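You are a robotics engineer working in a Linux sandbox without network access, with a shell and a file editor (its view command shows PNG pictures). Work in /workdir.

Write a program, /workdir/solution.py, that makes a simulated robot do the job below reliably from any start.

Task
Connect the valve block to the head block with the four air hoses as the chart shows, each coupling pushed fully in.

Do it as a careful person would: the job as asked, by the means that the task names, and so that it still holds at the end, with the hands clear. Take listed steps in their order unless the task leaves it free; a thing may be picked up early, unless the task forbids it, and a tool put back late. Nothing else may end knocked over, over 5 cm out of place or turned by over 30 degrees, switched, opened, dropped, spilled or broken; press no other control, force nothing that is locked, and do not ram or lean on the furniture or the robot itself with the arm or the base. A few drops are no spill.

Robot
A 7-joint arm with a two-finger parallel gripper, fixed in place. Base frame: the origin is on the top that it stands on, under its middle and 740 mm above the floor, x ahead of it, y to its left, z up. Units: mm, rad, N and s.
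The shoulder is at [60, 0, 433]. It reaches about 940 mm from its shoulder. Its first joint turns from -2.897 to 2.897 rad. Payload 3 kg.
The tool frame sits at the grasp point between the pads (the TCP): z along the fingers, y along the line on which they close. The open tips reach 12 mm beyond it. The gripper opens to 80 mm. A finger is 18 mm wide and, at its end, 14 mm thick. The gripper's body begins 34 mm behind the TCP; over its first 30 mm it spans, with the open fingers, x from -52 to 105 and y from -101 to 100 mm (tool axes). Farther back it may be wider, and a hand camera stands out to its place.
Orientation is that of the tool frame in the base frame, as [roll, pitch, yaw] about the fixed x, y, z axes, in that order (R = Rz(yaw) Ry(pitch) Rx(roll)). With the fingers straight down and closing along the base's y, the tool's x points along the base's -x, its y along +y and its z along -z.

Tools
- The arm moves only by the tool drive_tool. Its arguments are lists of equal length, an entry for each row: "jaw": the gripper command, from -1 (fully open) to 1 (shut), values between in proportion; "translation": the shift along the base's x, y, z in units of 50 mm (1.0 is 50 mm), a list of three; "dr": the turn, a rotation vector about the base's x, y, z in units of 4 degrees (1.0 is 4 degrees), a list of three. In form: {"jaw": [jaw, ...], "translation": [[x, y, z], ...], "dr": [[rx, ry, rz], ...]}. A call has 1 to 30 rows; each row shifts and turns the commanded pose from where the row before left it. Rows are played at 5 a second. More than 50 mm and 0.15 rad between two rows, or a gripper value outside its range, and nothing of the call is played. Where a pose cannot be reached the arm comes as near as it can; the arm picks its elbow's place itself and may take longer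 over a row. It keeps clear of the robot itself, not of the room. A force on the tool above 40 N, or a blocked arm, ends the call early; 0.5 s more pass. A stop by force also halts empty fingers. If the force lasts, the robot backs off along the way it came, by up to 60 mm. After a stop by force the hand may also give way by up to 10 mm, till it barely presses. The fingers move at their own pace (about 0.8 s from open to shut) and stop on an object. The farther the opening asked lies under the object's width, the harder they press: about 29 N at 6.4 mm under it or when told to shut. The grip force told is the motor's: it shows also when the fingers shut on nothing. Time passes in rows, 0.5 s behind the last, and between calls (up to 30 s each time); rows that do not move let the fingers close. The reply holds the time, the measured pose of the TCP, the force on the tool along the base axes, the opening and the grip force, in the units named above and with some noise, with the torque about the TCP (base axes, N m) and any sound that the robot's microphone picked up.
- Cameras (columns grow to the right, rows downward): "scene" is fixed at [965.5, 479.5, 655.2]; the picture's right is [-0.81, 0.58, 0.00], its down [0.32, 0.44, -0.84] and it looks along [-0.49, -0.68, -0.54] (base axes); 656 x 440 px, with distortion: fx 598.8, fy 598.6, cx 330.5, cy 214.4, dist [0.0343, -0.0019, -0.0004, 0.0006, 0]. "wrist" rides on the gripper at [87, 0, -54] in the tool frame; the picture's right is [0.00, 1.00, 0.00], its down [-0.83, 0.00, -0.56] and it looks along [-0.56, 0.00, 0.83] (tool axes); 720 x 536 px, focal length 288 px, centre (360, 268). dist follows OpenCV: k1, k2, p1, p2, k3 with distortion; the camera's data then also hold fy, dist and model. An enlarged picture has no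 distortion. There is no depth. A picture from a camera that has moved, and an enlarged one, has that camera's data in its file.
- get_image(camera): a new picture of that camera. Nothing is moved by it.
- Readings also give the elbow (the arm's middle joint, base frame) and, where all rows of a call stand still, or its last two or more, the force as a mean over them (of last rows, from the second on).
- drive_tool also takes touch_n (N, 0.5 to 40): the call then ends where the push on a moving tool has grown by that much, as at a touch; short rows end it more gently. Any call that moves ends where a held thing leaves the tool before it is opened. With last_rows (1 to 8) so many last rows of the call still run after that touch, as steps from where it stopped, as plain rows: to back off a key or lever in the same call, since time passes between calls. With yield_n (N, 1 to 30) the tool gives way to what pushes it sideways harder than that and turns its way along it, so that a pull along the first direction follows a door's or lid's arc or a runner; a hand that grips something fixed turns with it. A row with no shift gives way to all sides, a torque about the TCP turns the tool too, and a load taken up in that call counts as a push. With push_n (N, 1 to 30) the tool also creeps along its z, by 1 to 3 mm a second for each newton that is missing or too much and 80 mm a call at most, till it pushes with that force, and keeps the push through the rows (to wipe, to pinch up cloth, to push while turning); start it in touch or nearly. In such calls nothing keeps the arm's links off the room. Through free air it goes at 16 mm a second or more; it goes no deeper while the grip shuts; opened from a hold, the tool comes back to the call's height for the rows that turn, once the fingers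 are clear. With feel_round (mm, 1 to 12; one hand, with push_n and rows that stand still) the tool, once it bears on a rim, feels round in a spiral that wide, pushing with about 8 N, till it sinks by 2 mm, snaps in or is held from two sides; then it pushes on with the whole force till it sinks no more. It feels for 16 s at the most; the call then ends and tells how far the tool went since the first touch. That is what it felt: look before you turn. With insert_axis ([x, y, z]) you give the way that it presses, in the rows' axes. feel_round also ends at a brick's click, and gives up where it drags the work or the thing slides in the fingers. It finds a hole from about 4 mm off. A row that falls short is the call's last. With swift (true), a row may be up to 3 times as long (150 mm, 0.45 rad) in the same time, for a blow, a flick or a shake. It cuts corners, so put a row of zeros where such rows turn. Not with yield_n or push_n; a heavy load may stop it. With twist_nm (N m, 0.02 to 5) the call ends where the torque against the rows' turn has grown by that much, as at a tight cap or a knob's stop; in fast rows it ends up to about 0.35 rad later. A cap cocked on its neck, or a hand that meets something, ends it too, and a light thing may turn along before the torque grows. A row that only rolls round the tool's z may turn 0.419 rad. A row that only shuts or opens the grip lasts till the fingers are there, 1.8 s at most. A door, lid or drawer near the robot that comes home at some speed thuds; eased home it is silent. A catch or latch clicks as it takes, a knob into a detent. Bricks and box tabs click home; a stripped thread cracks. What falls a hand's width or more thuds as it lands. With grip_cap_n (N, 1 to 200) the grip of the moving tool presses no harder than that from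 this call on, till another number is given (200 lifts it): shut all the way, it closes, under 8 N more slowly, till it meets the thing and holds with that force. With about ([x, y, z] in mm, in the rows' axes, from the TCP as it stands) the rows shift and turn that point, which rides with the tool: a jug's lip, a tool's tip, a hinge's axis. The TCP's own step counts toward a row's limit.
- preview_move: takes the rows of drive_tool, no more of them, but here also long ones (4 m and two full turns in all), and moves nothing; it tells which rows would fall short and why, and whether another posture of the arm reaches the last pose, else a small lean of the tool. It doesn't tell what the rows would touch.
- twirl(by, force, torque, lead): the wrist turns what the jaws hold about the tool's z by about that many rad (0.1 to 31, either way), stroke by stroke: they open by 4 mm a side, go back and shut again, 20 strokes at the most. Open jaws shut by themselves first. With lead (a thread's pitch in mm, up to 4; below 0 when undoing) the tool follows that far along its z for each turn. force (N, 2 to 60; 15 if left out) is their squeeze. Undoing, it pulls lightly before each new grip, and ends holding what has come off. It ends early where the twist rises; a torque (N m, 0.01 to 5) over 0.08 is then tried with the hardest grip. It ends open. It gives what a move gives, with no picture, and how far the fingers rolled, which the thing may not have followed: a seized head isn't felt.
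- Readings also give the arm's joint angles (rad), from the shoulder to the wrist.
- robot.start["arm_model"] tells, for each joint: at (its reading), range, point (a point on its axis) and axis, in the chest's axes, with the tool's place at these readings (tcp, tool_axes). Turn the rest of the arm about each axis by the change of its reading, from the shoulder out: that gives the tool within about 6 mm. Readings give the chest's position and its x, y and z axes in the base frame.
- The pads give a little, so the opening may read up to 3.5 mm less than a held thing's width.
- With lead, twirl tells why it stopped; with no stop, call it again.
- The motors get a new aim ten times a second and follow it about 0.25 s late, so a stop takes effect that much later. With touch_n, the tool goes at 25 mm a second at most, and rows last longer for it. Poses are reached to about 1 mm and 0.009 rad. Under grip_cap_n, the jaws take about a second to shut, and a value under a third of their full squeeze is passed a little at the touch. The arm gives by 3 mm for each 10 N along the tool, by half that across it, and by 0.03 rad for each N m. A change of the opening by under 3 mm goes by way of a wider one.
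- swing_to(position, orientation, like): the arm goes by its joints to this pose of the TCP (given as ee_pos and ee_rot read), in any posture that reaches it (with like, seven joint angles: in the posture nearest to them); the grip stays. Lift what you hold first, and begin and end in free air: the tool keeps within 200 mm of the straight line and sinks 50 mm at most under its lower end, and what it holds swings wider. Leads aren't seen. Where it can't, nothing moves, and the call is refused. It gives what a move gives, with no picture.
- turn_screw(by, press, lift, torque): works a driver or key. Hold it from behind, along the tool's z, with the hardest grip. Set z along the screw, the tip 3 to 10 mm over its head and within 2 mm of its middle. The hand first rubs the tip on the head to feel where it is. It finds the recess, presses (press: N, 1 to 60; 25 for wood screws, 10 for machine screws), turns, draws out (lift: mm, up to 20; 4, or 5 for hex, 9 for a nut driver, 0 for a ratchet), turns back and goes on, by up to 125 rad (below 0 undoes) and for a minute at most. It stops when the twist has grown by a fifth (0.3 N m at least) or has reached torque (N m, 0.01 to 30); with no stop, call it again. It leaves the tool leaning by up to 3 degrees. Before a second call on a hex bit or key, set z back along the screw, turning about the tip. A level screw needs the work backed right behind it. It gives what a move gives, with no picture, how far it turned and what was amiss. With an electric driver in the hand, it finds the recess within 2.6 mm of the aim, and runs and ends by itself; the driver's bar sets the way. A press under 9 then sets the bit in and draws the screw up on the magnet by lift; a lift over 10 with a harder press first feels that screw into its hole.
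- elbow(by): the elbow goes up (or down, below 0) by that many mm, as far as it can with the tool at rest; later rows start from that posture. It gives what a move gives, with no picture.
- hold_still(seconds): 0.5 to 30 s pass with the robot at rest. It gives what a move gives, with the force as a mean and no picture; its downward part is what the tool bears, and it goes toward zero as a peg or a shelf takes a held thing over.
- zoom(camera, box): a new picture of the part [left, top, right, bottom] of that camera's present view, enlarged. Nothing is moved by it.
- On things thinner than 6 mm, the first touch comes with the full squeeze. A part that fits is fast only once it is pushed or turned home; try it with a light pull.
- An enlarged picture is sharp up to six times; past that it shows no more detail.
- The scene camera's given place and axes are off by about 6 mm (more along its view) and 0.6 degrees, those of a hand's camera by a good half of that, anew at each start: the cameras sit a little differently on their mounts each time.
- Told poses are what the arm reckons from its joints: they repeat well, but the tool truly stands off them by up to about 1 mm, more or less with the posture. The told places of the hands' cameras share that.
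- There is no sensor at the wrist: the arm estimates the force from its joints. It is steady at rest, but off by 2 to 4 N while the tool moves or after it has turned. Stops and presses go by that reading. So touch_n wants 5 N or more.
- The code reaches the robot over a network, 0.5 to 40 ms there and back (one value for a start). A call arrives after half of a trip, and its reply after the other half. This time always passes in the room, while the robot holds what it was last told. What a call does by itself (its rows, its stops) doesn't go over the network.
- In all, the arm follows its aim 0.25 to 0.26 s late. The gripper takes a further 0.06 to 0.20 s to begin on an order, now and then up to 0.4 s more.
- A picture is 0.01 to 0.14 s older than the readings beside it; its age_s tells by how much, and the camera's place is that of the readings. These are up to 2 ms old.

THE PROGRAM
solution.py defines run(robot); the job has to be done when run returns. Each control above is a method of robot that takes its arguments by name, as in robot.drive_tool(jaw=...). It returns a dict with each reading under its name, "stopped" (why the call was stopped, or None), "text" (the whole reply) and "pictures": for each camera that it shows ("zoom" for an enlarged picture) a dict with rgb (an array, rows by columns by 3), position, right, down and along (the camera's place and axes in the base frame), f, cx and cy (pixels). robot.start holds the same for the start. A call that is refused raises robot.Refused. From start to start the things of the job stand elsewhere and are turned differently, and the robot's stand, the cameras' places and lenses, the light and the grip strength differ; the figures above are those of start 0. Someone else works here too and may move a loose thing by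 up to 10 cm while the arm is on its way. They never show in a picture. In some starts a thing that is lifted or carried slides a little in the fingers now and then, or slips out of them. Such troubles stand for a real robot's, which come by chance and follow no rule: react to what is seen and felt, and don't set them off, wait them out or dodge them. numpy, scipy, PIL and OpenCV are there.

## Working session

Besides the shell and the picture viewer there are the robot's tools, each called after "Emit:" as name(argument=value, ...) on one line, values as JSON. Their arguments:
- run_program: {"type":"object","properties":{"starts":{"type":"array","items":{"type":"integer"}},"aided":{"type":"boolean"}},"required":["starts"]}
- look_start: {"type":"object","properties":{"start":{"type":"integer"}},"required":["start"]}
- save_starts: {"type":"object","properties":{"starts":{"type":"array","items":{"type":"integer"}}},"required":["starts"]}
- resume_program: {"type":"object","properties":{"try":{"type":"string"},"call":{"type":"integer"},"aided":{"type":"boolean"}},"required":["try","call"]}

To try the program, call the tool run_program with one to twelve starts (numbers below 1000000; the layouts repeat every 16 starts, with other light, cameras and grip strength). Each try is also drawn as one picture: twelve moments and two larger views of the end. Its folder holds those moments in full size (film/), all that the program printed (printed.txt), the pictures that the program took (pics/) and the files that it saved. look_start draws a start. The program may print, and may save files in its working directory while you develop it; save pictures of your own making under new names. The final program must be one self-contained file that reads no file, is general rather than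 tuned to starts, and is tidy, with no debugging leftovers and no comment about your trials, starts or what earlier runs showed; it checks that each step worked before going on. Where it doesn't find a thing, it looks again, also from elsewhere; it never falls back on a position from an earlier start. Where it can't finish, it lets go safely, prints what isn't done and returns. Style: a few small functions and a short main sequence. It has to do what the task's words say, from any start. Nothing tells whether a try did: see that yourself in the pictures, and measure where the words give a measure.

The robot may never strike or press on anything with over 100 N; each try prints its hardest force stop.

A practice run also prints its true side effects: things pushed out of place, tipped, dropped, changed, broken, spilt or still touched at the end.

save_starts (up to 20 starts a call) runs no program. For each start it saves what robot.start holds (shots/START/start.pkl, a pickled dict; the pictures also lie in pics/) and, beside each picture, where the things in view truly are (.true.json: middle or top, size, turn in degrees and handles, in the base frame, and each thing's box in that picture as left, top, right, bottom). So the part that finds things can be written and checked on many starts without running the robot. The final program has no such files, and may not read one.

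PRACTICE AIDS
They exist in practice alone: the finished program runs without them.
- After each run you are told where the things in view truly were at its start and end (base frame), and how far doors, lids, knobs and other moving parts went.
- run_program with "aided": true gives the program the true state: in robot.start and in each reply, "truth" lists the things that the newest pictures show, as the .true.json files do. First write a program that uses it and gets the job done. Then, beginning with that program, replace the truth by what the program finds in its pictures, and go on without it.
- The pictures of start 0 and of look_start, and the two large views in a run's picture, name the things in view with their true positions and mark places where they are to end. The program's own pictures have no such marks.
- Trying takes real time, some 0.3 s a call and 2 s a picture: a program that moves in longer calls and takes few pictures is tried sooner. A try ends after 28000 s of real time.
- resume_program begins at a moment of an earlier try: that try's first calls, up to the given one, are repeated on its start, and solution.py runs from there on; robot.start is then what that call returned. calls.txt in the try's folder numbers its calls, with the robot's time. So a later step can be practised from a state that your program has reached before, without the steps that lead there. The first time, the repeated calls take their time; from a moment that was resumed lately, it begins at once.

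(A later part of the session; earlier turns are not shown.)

```bash
cd /workdir && ls && ls runs | tail -20 && wc -l src/*.py && cat build.sh
```

```text
build.sh
calls.py
dv.sh
ed.py
fin.py
fitset.pkl
flips.py
flipset.pkl
geo.py
holds.py
ins.py
kin.py
lib0.py
lib1.py
mkres.py
mkset.py
mont.py
pics
push.py
raw.py
rep.sh
replay.py
res.sh
runs
scn.py
seq.sh
shots
slips.py
snaps.py
sol_core.py
solution.py
src
src_012
src_032
src_038
start0
t_alt.py
t_blank.py
t_blocks.py
t_blocks2.py
t_cal.py
t_cal2.py
t_crop.py
t_end.py
t_end2.py
t_fit.py
t_fit2.py
t_fit3.py
t_flip.py
t_flip2.py
t_flip3.py
t_gap.py
t_gap2.py
t_hand.py
t_hold2.py
t_hoses.py
t_mask.py
t_over.py
t_plan.py
t_plan2.py
t_plan3.py
t_r13.py
t_r14.py
t_seat.py
t_surv.py
t_why.py
t_zoom.py
tail.py
top.py
track.py
v
041_start77
042_start102
042_start103
042_start104
042_start105
042_start106
042_start107
042_start108
042_start110
042_start111
042_start112
042_start115
042_start173
043_start173
043_start189
043_start29
043_start45
044_start189
045_start189
046_start173
  147 src/a_base.py
  143 src/b_arm.py
  167 src/c_survey.py
  137 src/d_hoses.py
   70 src/dev.py
  265 src/e_plan.py
  266 src/f_act.py
    2 src/x_opts.py
   24 src/x_probe.py
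   15 src/x_res.py
    8 src/x_state.py
    6 src/x_surveyonly.py
    7 src/y_fast.py
 1257 total
#!/bin/bash
# build.sh [extra run part]
cd /workdir
cat src/a_base.py src/b_arm.py src/c_survey.py src/d_hoses.py src/e_plan.py src/f_act.py > sol_core.py
cat sol_core.py $1 src/dev.py > solution.py
python3 -c "import solution"
```

```bash
cd /workdir && cat src/a_base.py src/b_arm.py
```

```text
"""Connect the valve block to the head block with four air hoses, as the chart shows.

The hand camera finds the blocks and the chart, reads the chart and locates the
couplings. Each coupling is picked up by its sleeve, measured in the fingers, pushed
into its port and tried with a light pull. Lengths are in mm, in the base frame.
"""
from collections import Counter, namedtuple
from contextlib import suppress
from functools import lru_cache
from itertools import chain, product

import cv2
import numpy as np
from scipy.optimize import least_squares, linear_sum_assignment
from scipy.sparse.csgraph import dijkstra, minimum_spanning_tree
from scipy.spatial import cKDTree
from scipy.spatial.transform import Rotation

DEG = np.pi / 180
UP = np.array([0.0, 0.0, 1.0])
SHOULDER = np.array([60.0, 0.0, 0.0])

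BLOCK_TOP, BLOCK_FACE, PORT_HEIGHT = 46.0, 22.0, 26.0
PORTS = (192.0, 144.0, 96.0, 48.0, -48.0, -96.0, -144.0, -192.0)   # along the row of blocks
TABLE_END = 450.0                                                   # likewise; a rack stands beyond it
CHART_SLOPE, CHART_ROWS = 62 * DEG, (201.5, 149.0, 96.5, 44.0)
CHART_NAMES = ((-163.5, 24.5), (133.0, 54.0))                       # middle, half width
SLEEVE_RADIUS, SLEEVE_HALF, STEM, HOSE_RADIUS = 8.0, 13.0, 14.0, 3.0
RIMS = ((-25, 4, -90, -5), (-15, 6, -90, -45), (-13, 8, -45, 0),    # place along a coupling, radius,
        (13, 8, 0, 90), (27, 3, 0, 90))                             # slopes of the faces that meet there
FLANKS = [(along, 8 if along < 13 else 3) for along in range(-12, 27, 3)]
MARKS = ([(along, aside, 1) for along in (-10, 0, 10) for aside in (-5, 5)]     # places that show the colour
         + [(along, 0, 2) for along in (-30, -35, -40)]
         + [(-20, 0, -3), (20, 0, -3), (26, 0, -2), (0, -13, -1), (0, 13, -1)])  # places that do not
CATCH = 6.0                                                         # the last stretch of the stem's way in takes force
CARRY_HEIGHT, STAND_OFF = 90.0, 38.0
MAX_TURNS = 40                                                      # rounds of looking and acting
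HUES = {"red": (0, 11, 0.5), "yellow": (50, 12, 0.62),              # hue, tolerance, saturation
        "green": (135, 40, 0.33), "blue": (218, 16, 0.45)}


class Setback(Exception):
    """A step did not work out."""


# ---------------------------------------------------------------- geometry

def unit(v):
    return v / (np.linalg.norm(v, axis=-1, keepdims=True) + 1e-15)


def distance(points, point):
    return np.linalg.norm(points - point, axis=-1)


def heading(angle):
    return np.array([np.cos(angle), np.sin(angle), 0.0])


def bearing(v):
    return np.arctan2(v[1], v[0])


def attitude(yaw, pitch=0.0):
    """Tool axes with the fingers down and the camera toward yaw; pitch leans the hand back."""
    return Rotation.from_euler("ZXY", [yaw, np.pi, pitch]).as_matrix()


def turned(axes, angle):
    return Rotation.from_rotvec(angle * UP).as_matrix() @ axes


def angle_between(a, b):
    return (bearing(b) - bearing(a) + np.pi) % (2 * np.pi) - np.pi


def raster(half_width, half_height, step):
    return np.meshgrid(*[np.arange(-round(h / step), round(h / step) + 1) * step
                         for h in (half_width, half_height)])


class Frame:
    """Where a thing stands on the table: u runs along it, n out of its front."""

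    def __init__(self, x, y, angle):
        self.origin, self.angle = np.array([x, y, 0.0]), angle
        self.u, self.n = heading(angle), heading(angle + 90 * DEG)

    def at(self, u, n, z):
        return self.origin + u * self.u + n * self.n + z * UP

    def local(self, points):
        return (points - self.origin) @ np.array([self.u, self.n, UP]).T


def port_place(blocks, port):
    return blocks.at(PORTS[port], BLOCK_FACE, PORT_HEIGHT)


def seat(blocks, port):
    """Where the middle of a sleeve is when its coupling is fully in the port."""
    return port_place(blocks, port) + SLEEVE_HALF * blocks.n


def chart_face(chart, right, up):
    """A point on the chart's leaning face, and the face's right and down directions."""
    rise = np.sin(CHART_SLOPE) * UP - np.cos(CHART_SLOPE) * chart.n
    return chart.origin - right * chart.u + up * rise, -chart.u, -rise


class Picture:
    """A picture of the hand camera, corrected for the camera's mount and colour cast."""

    def __init__(self, shot, mount, gains):
        told = np.array([shot["right"], shot["down"], shot["along"]]).T
        self.shot, self.f, self.centre = shot, shot["f"], np.array([shot["cx"], shot["cy"]])
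        self.eye = shot["position"] + told @ mount[:3]
        self.axes = told @ Rotation.from_rotvec(mount[3:]).as_matrix()
        self.gains = gains

    def project(self, points):
        seen = (points - self.eye) @ self.axes
        return self.centre + self.f * seen[..., :2] / np.maximum(seen[..., 2:], 1.0)

    def rays(self, pixels):
        return unit(((pixels - self.centre) / self.f) @ self.axes[:, :2].T + self.axes[:, 2])

    def pixel_size(self, point):
        return (point - self.eye) @ self.axes[:, 2] / self.f

    def flat(self, middle, right, down, half_width, half_height, step):
        """The head-on view of a rectangle in space."""
        x, y = raster(half_width, half_height, step)
        where = self.project(middle + x[..., None] * right + y[..., None] * down)
        view = cv2.remap(self.shot["rgb"], np.float32(where), None, cv2.INTER_LINEAR)
        return np.float32(view * self.gains)

    def mask(self, colour):
        return coloured(cv2.GaussianBlur(np.float32(self.shot["rgb"] * self.gains), (0, 0), 0.6), colour)


def coloured(rgb, colour):
    hue, tolerance, saturation = HUES[colour]
    h, s, v = cv2.split(cv2.cvtColor(rgb, cv2.COLOR_RGB2HSV))
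    return np.uint8((abs((h - hue + 180) % 360 - 180) < tolerance) & (s > saturation) & (s * v > 14))


# ---------------------------------------------------------------- the arm

def unwound(position, axes):
    """A pose as position, lean and yaw, with the yaw inside the range of the wrist."""
    lean = Rotation.align_vectors(axes[:, 2], -UP)[0]
    lowest = bearing(position - SHOULDER) + 55 * DEG
    yaw = lowest + (bearing(lean.inv().apply(axes[:, 0])) - lowest) % (2 * np.pi)
    return np.r_[position, lean.as_rotvec(), yaw]


def turns_of(way):
    return Rotation.from_rotvec(way[:, 3:6]) * Rotation.from_rotvec(way[:, 6:] * UP)


def between(start, end, share):
    """The pose at this share of the way."""
    way = (1 - share) * unwound(*start) + share * unwound(*end)
    return way[:3], turns_of(way[None])[0].as_matrix() @ attitude(0)


def backed(pose, by):
    """The pose drawn back along the fingers."""
    return pose[0] - by * pose[1][:, 2], pose[1]


def shifted(pose, by):
    return pose[0] + by, pose[1]


def stairs(start, end, aside):
    """Poses that lead ahead and aside by turns, so that the tool gets on even where it cannot go aside."""
    way = [between(start, end, share) for share in np.linspace(0, 1, 5)]
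    for last, pose in zip(way, way[1:]):
        yield from (shifted(pose, (last[0] - pose[0]) @ aside * aside), pose)


def cramp(pose):
    """How much nearer to the robot the wrist is than the arm likes."""
    return max(0, 280 - np.hypot(*(backed(pose, 250)[0] - SHOULDER)[:2]))


def outward(pose):
    """The pose, moved away from the robot as far as the hand and the wrist need at any height."""
    radial = unit((pose[0] - SHOULDER) * [1, 1, 0])
    nearest = min((point - SHOULDER) @ radial for point in (pose[0], backed(pose, 220)[0]))
    return shifted(pose, max(0, 305 - nearest) * radial)


def rows_along(poses, step, turn):
    """The rows of drive_tool that lead through these poses."""
    rows = []
    for start, end in zip(poses, poses[1:]):
        a, b = unwound(*start), unwound(*end)
        count = int(max(np.linalg.norm((b - a)[:3]) / step, np.linalg.norm((b - a)[3:]) / turn)) + 1
        way = np.linspace(a, b, count + 1)
        turns = turns_of(way)
        rows += list(np.c_[np.diff(way[:, :3], axis=0) / 50,
                           (turns[1:] * turns[:-1].inv()).as_rotvec() / (4 * DEG)])
    return np.array(rows)


class Arm:
    """The robot with its commanded pose, its last readings and its camera's corrections."""

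    def __init__(self, robot):
        self.robot, self.reply, self.opening = robot, robot.start, 80.0
        self.aim = self.pose()
        self.mount, self.gains = np.zeros(6), np.ones(3)
        self.home, self.heard_snap = self.aim, False

    def pose(self):
        return np.array(self.reply["ee_pos"]), Rotation.from_euler("xyz", self.reply["ee_rot"]).as_matrix()

    def force(self):
        return np.array(self.reply.get("mean force", self.reply["force"]))

    def arguments(self, rows):
        return dict(jaw=[1 - self.opening / 40] * len(rows),
                    translation=rows[:, :3].tolist(), dr=rows[:, 3:].tolist())

    def reaches(self, *poses):
        rows = rows_along([self.aim, *poses], 150, 0.6)
        return "fall short" not in self.robot.preview_move(**self.arguments(rows[:30]))["text"]

    def move(self, *poses, step=40.0, rest=0, **options):
        """Go through the poses; False if the arm was stopped or fell short."""
        rows = np.vstack([rows_along([self.aim, *poses], step, 0.13), np.zeros((rest, 6))])
        for first in range(0, len(rows), 30):
            self.reply = self.robot.drive_tool(**self.arguments(rows[first:first + 30]), **options)
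            self.heard_snap |= "snap" in self.reply["text"]
            if self.reply["stopped"] or "out of reach" in self.reply["text"]:
                self.aim = self.pose()
                return False
        self.aim = poses[-1]
        return True

    def settle(self, pose, step):
        """Go to a pose in free air and take out what the arm misses it by, as far as it can."""
        for _ in range(3):
            self.move(pose, step=step, rest=1)
            self.aim = self.pose()
            miss = distance(self.aim[0], pose[0])
            if self.reply["stopped"] or miss > 8:
                raise Setback(self.reply["stopped"] or "a pose is out of reach")
            if miss < 0.7:
                break

    def go(self, *poses, **options):
        if not self.move(*poses, **options):
            raise Setback(self.reply["stopped"] or "a pose is out of reach")

    def shift(self, by, **options):
        return self.move(shifted(self.aim, by), **options)

    def grip(self, opening):
        self.opening = opening
        self.move(self.aim)
        return self.reply["grip_width"]

    def untwist(self, pose):
        """If the shoulder or the wrist has rolled over, swing to this pose in the plain posture."""
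        joints, outward_angle = self.reply["joint angles"], bearing(pose[0] - SHOULDER)
        if abs(joints[2]) > 0.4 or abs(joints[4]) > 1.6:
            plain = [outward_angle, 0.3, 0, 2.1, 0, 1, np.pi + outward_angle - unwound(*pose)[6]]
            with suppress(self.robot.Refused):
                self.reply = self.robot.swing_to(position=pose[0].tolist(), like=list(map(float, plain)),
                                                 orientation=Rotation.from_matrix(pose[1]).as_euler("xyz").tolist())
                self.aim = self.pose()

    def picture(self):
        return Picture(self.robot.get_image(camera="wrist")["pictures"]["wrist"], self.mount, self.gains)

    def close_up(self, point):
        """An enlarged picture of the hand camera round a point."""
        position, axes = self.pose()
        at_home = self.home[0] + self.home[1] @ axes.T @ (point - position)
        first = Picture(self.robot.start["pictures"]["wrist"], self.mount, self.gains)
        half = np.array([108, 80])
        middle = np.clip(first.project(at_home), half, 2 * first.centre - half)
        box = np.r_[middle - half, middle + half].astype(int).tolist()
        return Picture(self.robot.zoom(camera="wrist", box=box)["pictures"]["zoom"], self.mount, self.gains)
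```

```bash
cd /workdir && cat src/e_plan.py
```

```text
# ---------------------------------------------------------------- room for the hand

def box_gap(points, low, high):
    """Distance of each point from a box; below zero inside it."""
    outside = np.maximum(np.subtract(low, points), np.subtract(points, high))
    return np.linalg.norm(np.maximum(outside, 0), axis=-1) + np.minimum(outside.max(axis=-1), 0)


def hand_boxes(opening):
    """Fingers, gripper body, wrist and camera as boxes in the tool frame."""
    half = opening / 2
    parts = [(-9, 9, half + 14, -7, 12), (-10, 10, half + 21, -18, -7), (-10, 10, half + 26, -34, -18),
             (-18, 18, 92, -45, -34), (-22, 22, 101, -108, -45), (-52, -22, 17, -84, -46),
             (76, 112, 13, -83, -50), (22, 100, 13, -108, -75), (-50, 50, 50, -190, -108)]
    return [((back, -side, top), (front, side, bottom)) for back, front, side, top, bottom in parts]


@lru_cache
def hand_points(opening):
    """Points on the hand's surface, in the tool frame."""
    shells = []
    for low, high in hand_boxes(opening):
        grid = np.array(list(product(*[np.linspace(a, b, int((b - a) / 9) + 2) for a, b in zip(low, high)])))
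        shells.append(grid[box_gap(grid, low, high) > -0.1])
    return np.vstack(shells)


class Scene:
    """The blocks, the chart and the hoses as last seen, and what has been done and tried so far."""

    def __init__(self, blocks, chart):
        self.blocks, self.chart, self.pictures, self.hoses = blocks, chart, [], {}
        self.plugged, self.missed = {}, []            # colour by port; places where a grasp has failed

    def update(self, pictures):
        score, chart = match_chart(pictures[-1], self.blocks)
        self.chart = chart if score > 0.55 else self.chart
        self.pictures, sleeve = pictures, np.outer([-8, 0, 8], self.blocks.n)
        self.plugged = {port: colour for port, colour in self.plugged.items()
                        if self.shows(colour, seat(self.blocks, port) + sleeve) > 0.1}
        self.hoses = {colour: find_hose(pictures, colour, self.anchors(colour), self.is_open_space) for colour in HUES}

    def shows(self, colour, points):
        """The share of these points that have this colour in the pictures."""
        return np.mean([sample(picture.mask(colour), picture.project(points[None])) for picture in self.pictures])

    def covers(self, upper, lower):
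        """Whether the first hose lies over the second."""
        line = self.hoses[upper].line
        crossing = line[cKDTree(self.hoses[lower].line[:, :2]).query(line[:, :2])[0] < 3.5]
        return len(crossing) > 0 and self.shows(upper, crossing) > self.shows(lower, crossing)

    def anchors(self, colour):
        """The couplings of this colour that are plugged in."""
        return [Piece(seat(self.blocks, port), -self.blocks.n, SLEEVE_RADIUS)
                for port, name in self.plugged.items() if name == colour]

    def is_open_space(self, points):
        u, n, _ = self.chart.local(points).T
        return ((abs(u) > 215) | (n > -5)) & (distance(points, self.blocks.origin) < 650)

    def chart_gap(self, pose):
        foot, right, down = chart_face(self.chart, 0, 0)
        points = (pose[0] + hand_points(26) @ pose[1].T - foot) @ np.array([right, -down, np.cross(down, right)]).T
        return box_gap(points, (-210, 0, -200), (210, 300, 0)).min()

    def is_clear(self, pose, opening=26, margin=0, more_ports=()):
        """Whether the hand is clear of the table, the chart, the blocks and the plugged couplings."""
        points = pose[0] + hand_points(opening) @ pose[1].T
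        on_blocks = self.blocks.local(points[points[:, 2] < BLOCK_TOP + 5])
        solids = [((-220, -BLOCK_FACE, 0), (220, BLOCK_FACE, BLOCK_TOP - 1)), ((-240, -BLOCK_FACE, 0), (240, BLOCK_FACE, 36))]
        solids += [((PORTS[port] - 7, 0, 0), (PORTS[port] + 7, 60, PORT_HEIGHT + 7)) for port in (*self.plugged, *more_ports)]
        return (points[:, 2].min() > 0 and self.chart_gap(pose) > 8
                and all(np.all(box_gap(on_blocks, *solid) > margin) for solid in solids))

    def has_room(self, pose, opening):
        """Whether the hand is clear on its way down to this pose, off the robot's plate and over the table."""
        points = pose[0] + hand_points(opening) @ pose[1].T
        farthest = self.blocks.local(np.r_[points, points - 110 * pose[1][:, 2]])[:, 0].max()
        return (box_gap(points, (-200, -130, 70), (150, 130, 100)).min() > 5 and farthest < TABLE_END + 30
                and self.is_clear(pose, opening, 1.5) and self.is_clear(backed(pose, 30), opening, 1.5))

    def spares_hoses(self, pose, opening, colour, own_reach=70):
        """Whether the hand touches no hose, but for the part of the given one that is near the fingers."""
        for name, hose in self.hoses.items():
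            cores = [sleeve.middle + s * sleeve.axis for sleeve in hose.sleeves for s in range(-16, 21, 4)]
            for points, radius in ((hose.line, HOSE_RADIUS), (np.reshape(cores, (-1, 3)), SLEEVE_RADIUS)):
                reach = distance(points, pose[0])
                points = (points[(reach < 160) & ((reach > own_reach) | (name != colour))] - pose[0]) @ pose[1]
                if len(points) and any(box_gap(points, *box).min() < radius + 1 for box in hand_boxes(opening)):
                    return False
        return True


# ---------------------------------------------------------------- choosing grasps and ways

Grasp = namedtuple("Grasp", "pose opening held landing", defaults=[None])   # held: the piece in the tool frame
REAR_HOLD = Piece(np.array([11.8, 0, 10.8]), unit(np.array([1, 0, 0.123])), SLEEVE_RADIUS)   # leaves most room to lean


def in_tool(piece, pose):
    return Piece((piece.middle - pose[0]) @ pose[1] * [1, 0, 1], unit(piece.axis @ pose[1] * [1, 0, 1]), piece.radius)


def in_room(held, pose):
    return Piece(pose[0] + pose[1] @ held.middle, pose[1] @ held.axis, held.radius)


def gateway(scene, pose, other):
    """The lowest pose over this one from which the way to the other keeps well off the chart."""
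    for height in range(0, 200, 25):
        above = outward(shifted(pose, height * UP)) if height else pose
        way = [between(above, end, share) for end in (pose, other) for share in np.arange(0, 0.5, 0.05)]
        if all(scene.chart_gap(step) > 20 for step in way):
            break
    return above


def route(arm, scene, pose):
    """The poses that lead to this one over the blocks, round the robot and clear of the chart."""
    start, end = gateway(scene, arm.aim, pose), gateway(scene, pose, arm.aim)
    halfway = shifted(between(start, end, 0.5), abs(start[0][2] - end[0][2]) / 2 * UP)
    if cramp(halfway) or not arm.reaches(start, halfway, end):
        halfway = outward(halfway)
    return start, halfway, end, pose


def grasps_on(scene, piece):
    """The ways to take a piece between the fingers that have not failed before, plainest first."""
    rated, up = [], across(piece.axis)[1]
    skews = (0, -18, 18) if piece.radius > HOSE_RADIUS else (0, -20, 20, -45, 45)
    for flip, skew, pitch, back, above, play in product((0, 180), skews, (0, 7, 18, 30, -10),
                                                        (5, 13, 0), (3, 6.3, 9.3), (11, 5)):
        axes = attitude(bearing(piece.axis) + (flip + skew) * DEG, pitch * DEG)
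        position = piece.middle - back * piece.axis + above * up
        position[2] = max(position[2], abs(axes[2]) @ [9, 0, 12] + 1 + piece.radius / 7)
        held = in_tool(piece, (position, axes))
        width = (2 * piece.radius + 18 * np.sin(abs(skew) * DEG)) / np.cos(skew * DEG)
        cost = flip / 4 + 2 * abs(skew) + abs(pitch) + abs(back - 5) + above ** 2 / 4 - 2 * play + cramp((position, axes)) / 2
        if (position - piece.middle) @ up < 10.6 and all(distance(position, p) > 7 for p in scene.missed):
            rated.append((cost, Grasp((position, axes), round(width + play), held)))
    return [grasp for _, grasp in sorted(rated, key=lambda pair: pair[0])]


def free_grasps(scene, colour, piece):
    """The grasps that the hand can come straight down into."""
    return (grasp for grasp in grasps_on(scene, piece)
            if scene.spares_hoses(grasp.pose, grasp.opening, colour) and scene.has_room(grasp.pose, grasp.opening))


def sliding_grasps(scene, colour, sleeve):
    """Grasps that land astride the hose and slide along it to the sleeve, parting it from its neighbours."""
    landings = [landing for _, handle in handles(scene.hoses[colour], sleeve.middle, 140)
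                for landing in free_grasps(scene, colour, handle._replace(middle=handle.middle * [1, 1, 0] + 5 * UP))]
    for grasp in grasps_on(scene, sleeve._replace(middle=np.minimum(sleeve.middle, [np.inf, np.inf, 11]))):
        alike = [landing for landing in landings if np.trace(landing.pose[1].T @ grasp.pose[1]) > 2.7]
        if alike and sleeve.middle[2] < 22 and scene.has_room(grasp.pose, grasp.opening):
            yield grasp._replace(landing=alike[0])


def first_in_reach(arm, grasps):
    tried = []
    for grasp in grasps:
        if not any(np.allclose(grasp.pose[1], axes) for axes in tried):
            landing = (grasp.landing or grasp).pose
            if arm.reaches(backed(landing, 55), landing, grasp.pose):
                return grasp
            tried.append(grasp.pose[1])
    return None


def way_in(blocks, port, held, lean):
    """The tool's poses over the port, near it, at its mouth and fully in it.

    The hand leans away from the robot; where it leans far, the coupling slants that way too, most at the mouth.
    """
    def standing_out(gap, slant):
        out = unit(blocks.n + slant * up)
        axes = Rotation.align_vectors([-out, up], [held.axis, -across(held.axis)[1]], [1e6, 1])[0].as_matrix()
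        return port_place(blocks, port) + (SLEEVE_HALF + gap) * out - axes @ held.middle, axes

    up, slant = np.cos(lean) * UP + np.sin(lean) * blocks.u, np.clip(lean - 33 * DEG, 0, max(0, held.axis[2]))
    near = shifted(standing_out(STAND_OFF, slant), (12 + 37 * np.sin(lean)) * up)
    over = shifted(near, (CARRY_HEIGHT - near[0][2]) / up[2] * up)
    mouth = standing_out(STEM + 3 - 2 * np.sin(lean), slant + max(0, lean - 36 * DEG))
    return over, near, mouth, standing_out(0, slant)


def least_lean(arm, scene, port, held):
    """The smallest lean with which the arm reaches into this port, else the greatest that has room."""
    least = 0
    for lean in np.array([*range(0, 36, 6), *range(35, 46)]) * DEG:
        way = way_in(scene.blocks, port, held, lean)
        if scene.is_clear(way[-1]):
            least = lean
            if (lean > 10 * DEG or not cramp(way[-1])) and arm.reaches(*[shifted(pose, -3 * scene.blocks.u) for pose in way]):
                break
    return least


def grasp_for_port(arm, scene, colour, sleeve, port, lean):
    """A grasp that also suits the port and brings the hose round without a twist, if there is one."""
    def suits(grasp):
        (middle, axis, _), (*_, mouth, seated) = grasp.held, way_in(scene.blocks, port, grasp.held, lean)
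        if (unwound(*grasp.pose)[6] - unwound(*seated)[6]) * np.sign(PORTS[port]) < -120 * DEG:
            return False
        if axis[0] < 0 and (scene.anchors(colour) or middle[0] < -8):     # it would work loose, or be hidden
            return False
        if lean > 30 * DEG:
            return distance(middle, REAR_HOLD.middle) < 1.2 and distance(axis, REAR_HOLD.axis) < 0.09
        return middle[2] < 10.3 and scene.is_clear(mouth, margin=1.5) and scene.is_clear(seated, margin=1.5)

    grasps = chain(free_grasps(scene, colour, sleeve), sliding_grasps(scene, colour, sleeve))
    return first_in_reach(arm, filter(suits, grasps))


def hoisted(blocks, anchor, port, axes):
    """The pose high over a hose's plugged end that lifts all of the hose to the front of the blocks."""
    side = np.sign(PORTS[port])
    place = anchor.middle + 130 * side * blocks.u + 60 * blocks.n + 240 * UP
    return outward((place, turned(axes, side * 45 * DEG)))


def open_places(scene, colour, axis):
    """The places where the hand has room to take a coupling that points this way, and how much room."""
    def is_open(place):
        pose = (place + 6.3 * UP, attitude(bearing(axis)))
        return (270 < distance(place, SHOULDER) < 760 and scene.blocks.local(place)[1] < 115
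                and scene.spares_hoses(pose, 26, colour, np.inf) and scene.has_room(pose, 26))

    u, n = raster(360, 200, 10)
    places = scene.blocks.at(u[..., None], n[..., None], SLEEVE_RADIUS)
    room = 10 * cv2.distanceTransform(np.uint8(np.apply_along_axis(is_open, 2, places)), cv2.DIST_L2, 3)
    return places[room > 0], room[room > 0]


def clearing_move(arm, scene, colour, end, port):
    """A grasp on the hose, a lift, a pose and a height to let go at that lay its hemmed-in end in the open.

    A hose that is plugged in at its other end is laid across the blocks, or it would spring off the table.
    """
    hose, blocks, anchors = scene.hoses[colour], scene.blocks, scene.anchors(colour)
    way = unit(np.sign(PORTS[port]) * blocks.u - 0.7 * len(anchors) * blocks.n)
    places, room = open_places(scene, colour, way)
    for length, handle in handles(hose, end, 400):
        grasp = first_in_reach(arm, free_grasps(scene, colour, handle))
        if not grasp:
            continue
        axis = in_room(grasp.held, grasp.pose).axis
        turn = np.clip(angle_between(axis, way), -90 * DEG, 90 * DEG)
        shifts = (places - length * turned(axis, turn) - handle.middle) * [1, 1, 0]
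        cost = abs(distance(shifts, 0) - 40) + abs(shifts @ blocks.n) * length / 100 - 5 * np.minimum(room, 30)
        for anchor in anchors:
            tether = min(lengths_along(hose.line, anchor.middle)[distance(hose.line, handle.middle).argmin()], 480 - length)
            taut = distance(handle.middle + shifts, anchor.middle + 70 * blocks.n) > tether - 115
            cost[taut | (blocks.local(places)[:, 1] > 0)] = np.inf
        for shift in shifts[np.argsort(cost)[:np.isfinite(cost).sum()]]:
            target = (grasp.pose[0] + shift, turned(grasp.pose[1], turn))
            if abs(unwound(*target)[6] - unwound(*grasp.pose)[6]) < 2 and scene.has_room(target, 27):
                astride = np.any(blocks.local(hose.line)[:, 1] * blocks.local(target[0])[1] < 0)
                return grasp, 35 + length / 3, target, BLOCK_TOP if astride else 16
    scene.missed.clear()
    raise Setback(f"there is no room to take the {colour} hose")
```

```bash
cd /workdir && cat src/f_act.py
```

```text
# ---------------------------------------------------------------- the steps of the job

def look_over(arm, scene, turn):
    """See the scene anew from four places high above the table; they differ from turn to turn."""
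    views = [(place + 25 * heading(2.4 * turn), 270, pitch) for place, pitch in
             (((170, 100, 330), 25), ((-50, 80, 330), 25), ((40, -20, 330), 25), ((130, -20, 330), 48))]
    first, raised = station(scene.blocks, *views[0]), outward(shifted(arm.aim, 40 * UP))
    arm.move(raised, gateway(scene, shifted(raised, max(0, 170 - raised[0][2]) * UP), first))
    arm.untwist(first)
    scene.update([view_from(arm, scene.blocks, *view) for view in views])
    arm.untwist(arm.aim)
    arm.go(station(scene.blocks, (130, 0, 170), 270, 0))


def hover_over(arm, scene, grasp):
    arm.opening = grasp.opening
    hover = backed(grasp.pose, 55)
    if distance(arm.aim[0], hover[0]) > 30 or np.trace(arm.aim[1].T @ hover[1]) < 2.8:
        arm.go(*route(arm, scene, outward(backed(grasp.pose, 110))))
    arm.settle(hover, 25)


def take(arm, scene, grasp):
    """Go down on a piece, or along the hose to it, and shut the fingers on it."""
    hover_over(arm, scene, grasp.landing or grasp)
    for stage in filter(None, (grasp.landing, grasp)):
        arm.opening = stage.opening
        if not arm.move(stage.pose, step=6, touch_n=12) and distance(arm.aim[0], stage.pose[0]) > 3:
            scene.missed.append(stage.pose[0])
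            raise Setback("the hand met something on its way down")
    width = 2 * grasp.held.radius
    if not width - 4 < arm.grip(0 if grasp.held.radius > HOSE_RADIUS else 2) < width + 1.5:
        scene.missed.append(grasp.pose[0])
        raise Setback("the fingers did not get hold")


def look_closely(arm, colour, sleeve):
    """The coupling's exact place, from a close-up with the hand over it."""
    tilts = across(sleeve.axis) * [[0.08], [0.12]]
    seen = fit_sleeve(arm.close_up(sleeve.middle), colour, sleeve, 2.5 * np.eye(3), tilts)
    if not seen:
        raise Setback(f"the {colour} coupling is not where it was")
    return seen


def measure_hold(arm, colour, held):
    """Where the coupling sits in the fingers."""
    pose = arm.pose()
    guess = in_room(held, pose)
    shifts, side = (pose[1] * [3, 0.8, 2]).T, pose[1][:, 1]
    tilts = np.array([0.06 * side, 0.15 * np.cross(guess.axis, side)])
    seen = fit_sleeve(arm.close_up(guess.middle + 8 * guess.axis), colour, guess, shifts, tilts)
    if not seen or arm.reply["grip_width"] < 12:
        raise Setback(f"the {colour} coupling has slipped")
    (middle, axis, radius), skew = in_tool(seen, pose), seen.axis @ side
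    aside = np.array([0, skew - np.clip(skew, -0.05, 0.05), 0])
    overhang = abs(middle[0] - np.clip([middle[0] - SLEEVE_HALF, middle[0] + SLEEVE_HALF], -9, 9).mean())
    return Piece(middle + overhang * aside, unit(axis + aside), radius)


def holds_fast(arm, unloaded, out):
    """Whether the held coupling stays put under a light pull."""
    home = arm.pose()
    for pull in (2, 4, 6):
        arm.move(shifted(home, pull * out), step=4, rest=3)
        if (unloaded - arm.force()) @ out > 5:
            break
    return (arm.pose()[0] - home[0]) @ out < 3.5


def push_home(arm, blocks, seated):
    """Push the held coupling into the port and release it; False, with the hold kept, if it did not go in."""
    unloaded, out = arm.force(), blocks.n
    blocked = not arm.move(*stairs(arm.aim, seated, blocks.u), shifted(seated, -9 * out), step=1.5, rest=2, touch_n=25)
    reached = arm.pose()
    arm.aim = shifted(reached, (arm.aim[0] - reached[0]) @ out * out)
    if (reached[0] - seated[0]) @ out > CATCH + 2 or not (arm.heard_snap or holds_fast(arm, unloaded, out) or blocked):
        return False
    if arm.reply["grip_width"] > 12:
        arm.move(shifted(reached, -8 * out), step=1.5, rest=2, touch_n=20 if arm.heard_snap else 30)
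    arm.move(shifted(arm.pose(), -out), step=4)
    arm.grip(27)
    arm.shift(3 * out)
    return True


def plug_in(arm, scene, colour, held, port):
    """Bring the held coupling before the port, measure how it is held and push it in."""
    lean = least_lean(arm, scene, port, held)
    over, near, mouth, seated = way_in(scene.blocks, port, held, lean)
    for anchor in scene.anchors(colour):
        arm.go(*route(arm, scene, hoisted(scene.blocks, anchor, port, over[1])), step=25, touch_n=15)
    arm.go(*route(arm, scene, over), step=25)
    arm.go(near, step=6, rest=1, touch_n=16)
    for _ in range(3):
        held, arm.aim = measure_hold(arm, colour, held), arm.pose()
        lean = lean and least_lean(arm, scene, port, held)
        _, near, mouth, seated = way_in(scene.blocks, port, held, lean)
        if not scene.is_clear(shifted(seated, CATCH * scene.blocks.n)):
            break
        beside = shifted(mouth, 20 * np.sin(lean) * scene.blocks.u)
        arm.go(beside, step=8)
        arm.settle(mouth, 5)
        if push_home(arm, scene.blocks, seated):
            return
        arm.go(beside, near, step=6, rest=1, touch_n=16)
    raise Setback(f"the {colour} coupling did not enter its port")


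def rise(arm, blocks):
    """Draw the hand back to the carrying height, but not toward the blocks' face."""
    back = -arm.aim[1][:, 2]
    back = back - min(0, back @ blocks.n) * blocks.n
    return arm.shift(max(0, CARRY_HEIGHT - arm.aim[0][2]) / back[2] * back, touch_n=15)


def put_back(arm, scene, colour, grasp, port):
    """Carry a coupling back. A loose hose is lifted clear and laid out anew, or it would swing off the table."""
    position, axes = grasp.pose
    if arm.reply["grip_width"] < 3 or not rise(arm, scene.blocks):
        return
    if scene.anchors(colour):
        arm.go(*route(arm, scene, backed(grasp.pose, 60)), step=25)
    else:
        way = unit(position - scene.blocks.at(-PORTS[port], 0, position[2]))
        axes = turned(axes, angle_between(axes @ grasp.held.axis, way))
        high, low = outward((position - 330 * way + 480 * UP, axes)), backed((position, axes), 60)
        arm.go(*route(arm, scene, high), step=25, rest=5)
        arm.go(gateway(scene, low, high), low, step=20)
    arm.move((position + 4 * UP, axes), step=6, touch_n=8)


def let_go(arm, blocks):
    arm.grip(27)
    if rise(arm, blocks):
        arm.grip(80)


def lay_down(arm, blocks, height=BLOCK_TOP):
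    """Lower what the fingers hold to this height or till it is borne, and let it go."""
    if arm.opening < 10 and arm.reply["grip_width"] > 3:
        arm.shift(min(0, height - arm.aim[0][2]) * UP, step=6, touch_n=8)
    let_go(arm, blocks)


def bring_into_open(arm, scene, colour, end, port):
    grasp, lift, target, height = clearing_move(arm, scene, colour, end, port)
    take(arm, scene, grasp)
    arm.move(backed(grasp.pose, lift), backed(target, lift), step=10, touch_n=12)
    lay_down(arm, scene.blocks, height)


def steepest_fall(profile, span):
    """Where a profile falls most within this span, counted from its middle."""
    falls = np.convolve(profile, np.repeat([-1, 1], span), "valid")
    return falls.argmax() - (len(falls) - 1) / 2


def gap_at(arm, blocks, colour, port):
    """How far a coupling stands out of this port, from its sleeve's rear end and the block's edge."""
    picture, middle = view_from(arm, blocks, (PORTS[port] / 2 + 50, 90, 135), 270, 30), seat(blocks, port)
    side = unit(np.cross(picture.eye - middle, blocks.n))
    rear = picture.flat(middle + 20 * blocks.n, side, blocks.n, 9, 15, 0.25)
    label = picture.flat(blocks.at(PORTS[port], BLOCK_FACE, BLOCK_TOP), blocks.u, blocks.n, 20, 5, 0.25)
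    skin = coloured(rear, colour) * np.ptp(rear, axis=2)
    if np.mean(skin[:20] > 0) < 0.3:
        return np.inf
    return 5 + 0.25 * (steepest_fall(skin.mean(axis=1), 20) - steepest_fall(np.median(whiteness(label), axis=1), 3))


def press_in(arm, scene, port, lean, gap):
    """Take a new grip on a coupling that stands out of its port by this gap, and push it on."""
    blocks, room = scene.blocks, 5 * np.sin(lean)
    pose = shifted(way_in(blocks, port, REAR_HOLD, lean)[-1], blocks.n)
    landing = shifted(pose, room * (blocks.u + UP))
    hover_over(arm, scene, Grasp(landing, 27, REAR_HOLD))
    arm.go(landing, step=6, rest=1, touch_n=12)
    for way in (UP, blocks.u):
        arm.aim = arm.pose()
        arm.shift((pose[0] - arm.aim[0]) @ way * way, step=0.7, touch_n=8)
    if arm.grip(0) < 12:
        raise Setback("the fingers did not get hold")
    arm.aim = arm.pose()
    push_home(arm, blocks, shifted(arm.aim, -gap * blocks.n))
    let_go(arm, blocks)


def make_fast(arm, scene, colour, port, lean):
    """See that the coupling in this port is fully in, and press it in if it is not."""
    for tolerance in (1.2, 1.4, 1.8 + arm.heard_snap / 2, 2.2 + arm.heard_snap):
        gap = gap_at(arm, scene.blocks, colour, port)
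        if gap < tolerance:
            scene.plugged[port] = colour
            return
        if gap > STEM:
            break
        press_in(arm, scene, port, lean, gap)
    raise Setback(f"the {colour} coupling is not fully in its port")


def connect(arm, scene, colour, ports, leans, tries):
    """Plug a loose coupling of this hose into one of the ports, or first move it to where the hand can take it."""
    hose, blocks, arm.heard_snap = scene.hoses[colour], scene.blocks, False
    if not len(hose.line):
        raise Setback(f"the {colour} hose is not in sight")
    if not hose.sleeves:
        start = next((anchor.middle for anchor in scene.anchors(colour)), SHOULDER)
        return bring_into_open(arm, scene, colour, far_end(hose.line, start), ports[0])
    sleeves = sorted(hose.sleeves, key=lambda sleeve: (sleeve.middle[2] < BLOCK_TOP, sleeve.middle @ blocks.u))
    sleeve = sleeves[tries // 4 % len(sleeves)]
    port = max(ports, key=lambda port: PORTS[port] * blocks.local(sleeve.middle + 200 * sleeve.axis)[0])
    if distance(sleeve.middle, seat(blocks, port) + 3 * blocks.n) > 10:
        grasp = grasp_for_port(arm, scene, colour, sleeve, port, leans[port])
        if grasp:
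            hover_over(arm, scene, grasp)
            sleeve = look_closely(arm, colour, sleeve)
            grasp = grasp_for_port(arm, scene, colour, sleeve, port, leans[port])
        if not grasp:
            return bring_into_open(arm, scene, colour, sleeve.middle, port)
        take(arm, scene, grasp)
        try:
            arm.go(backed(grasp.pose, 55), step=15)
            plug_in(arm, scene, colour, grasp.held, port)
        except Setback:
            put_back(arm, scene, colour, grasp, port)
            raise
        let_go(arm, blocks)
    return make_fast(arm, scene, colour, port, leans[port])


def next_hose(scene, todo, leans, tries):
    """Finish a begun hose; else take the uppermost, foremost one that leaves the hand room at the other ports."""
    def urgency(colour):
        line = scene.blocks.local(scene.hoses[colour].line)
        later = [way_in(scene.blocks, ports[-1], REAR_HOLD, leans[ports[-1]])[-1] for ports in todo.values() if ports != todo[colour]]
        return (-(tries[colour] // 8), len(todo[colour]) == 1,
                all(scene.is_clear(pose, more_ports=todo[colour]) == scene.is_clear(pose) for pose in later),
                not any(scene.covers(other, colour) for other in todo),
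                max(leans[todo[colour][-1]], 15 * DEG), line[:, 1].sum() / (len(line) + 1))

    return max(todo, key=urgency)


def run(robot):
    arm = Arm(robot)
    try:
        blocks = measure_blocks(arm, find_blocks(arm))
        chart, plan = study_chart(arm, blocks)
    except (Setback, robot.Refused) as setback:
        print("No hose is connected:", setback)
        return
    scene, todo, tries = Scene(blocks, chart), plan, Counter()
    leans = [least_lean(arm, scene, port, REAR_HOLD) for port in range(len(PORTS))]
    for turn in range(MAX_TURNS + 1):
        try:
            look_over(arm, scene, turn)
            todo = {colour: free for colour, ports in plan.items() if (free := [p for p in ports if p not in scene.plugged])}
            if not todo or turn == MAX_TURNS:
                break
            colour = next_hose(scene, todo, leans, tries)
            tries[colour] += 1
            connect(arm, scene, colour, todo[colour], leans, tries[colour] - 1)
        except (Setback, robot.Refused) as setback:
            print("Trying again:", setback)
            lay_down(arm, blocks)
    print(f"Not connected: {', '.join(todo)}." if todo else "All four hoses are connected.")
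```

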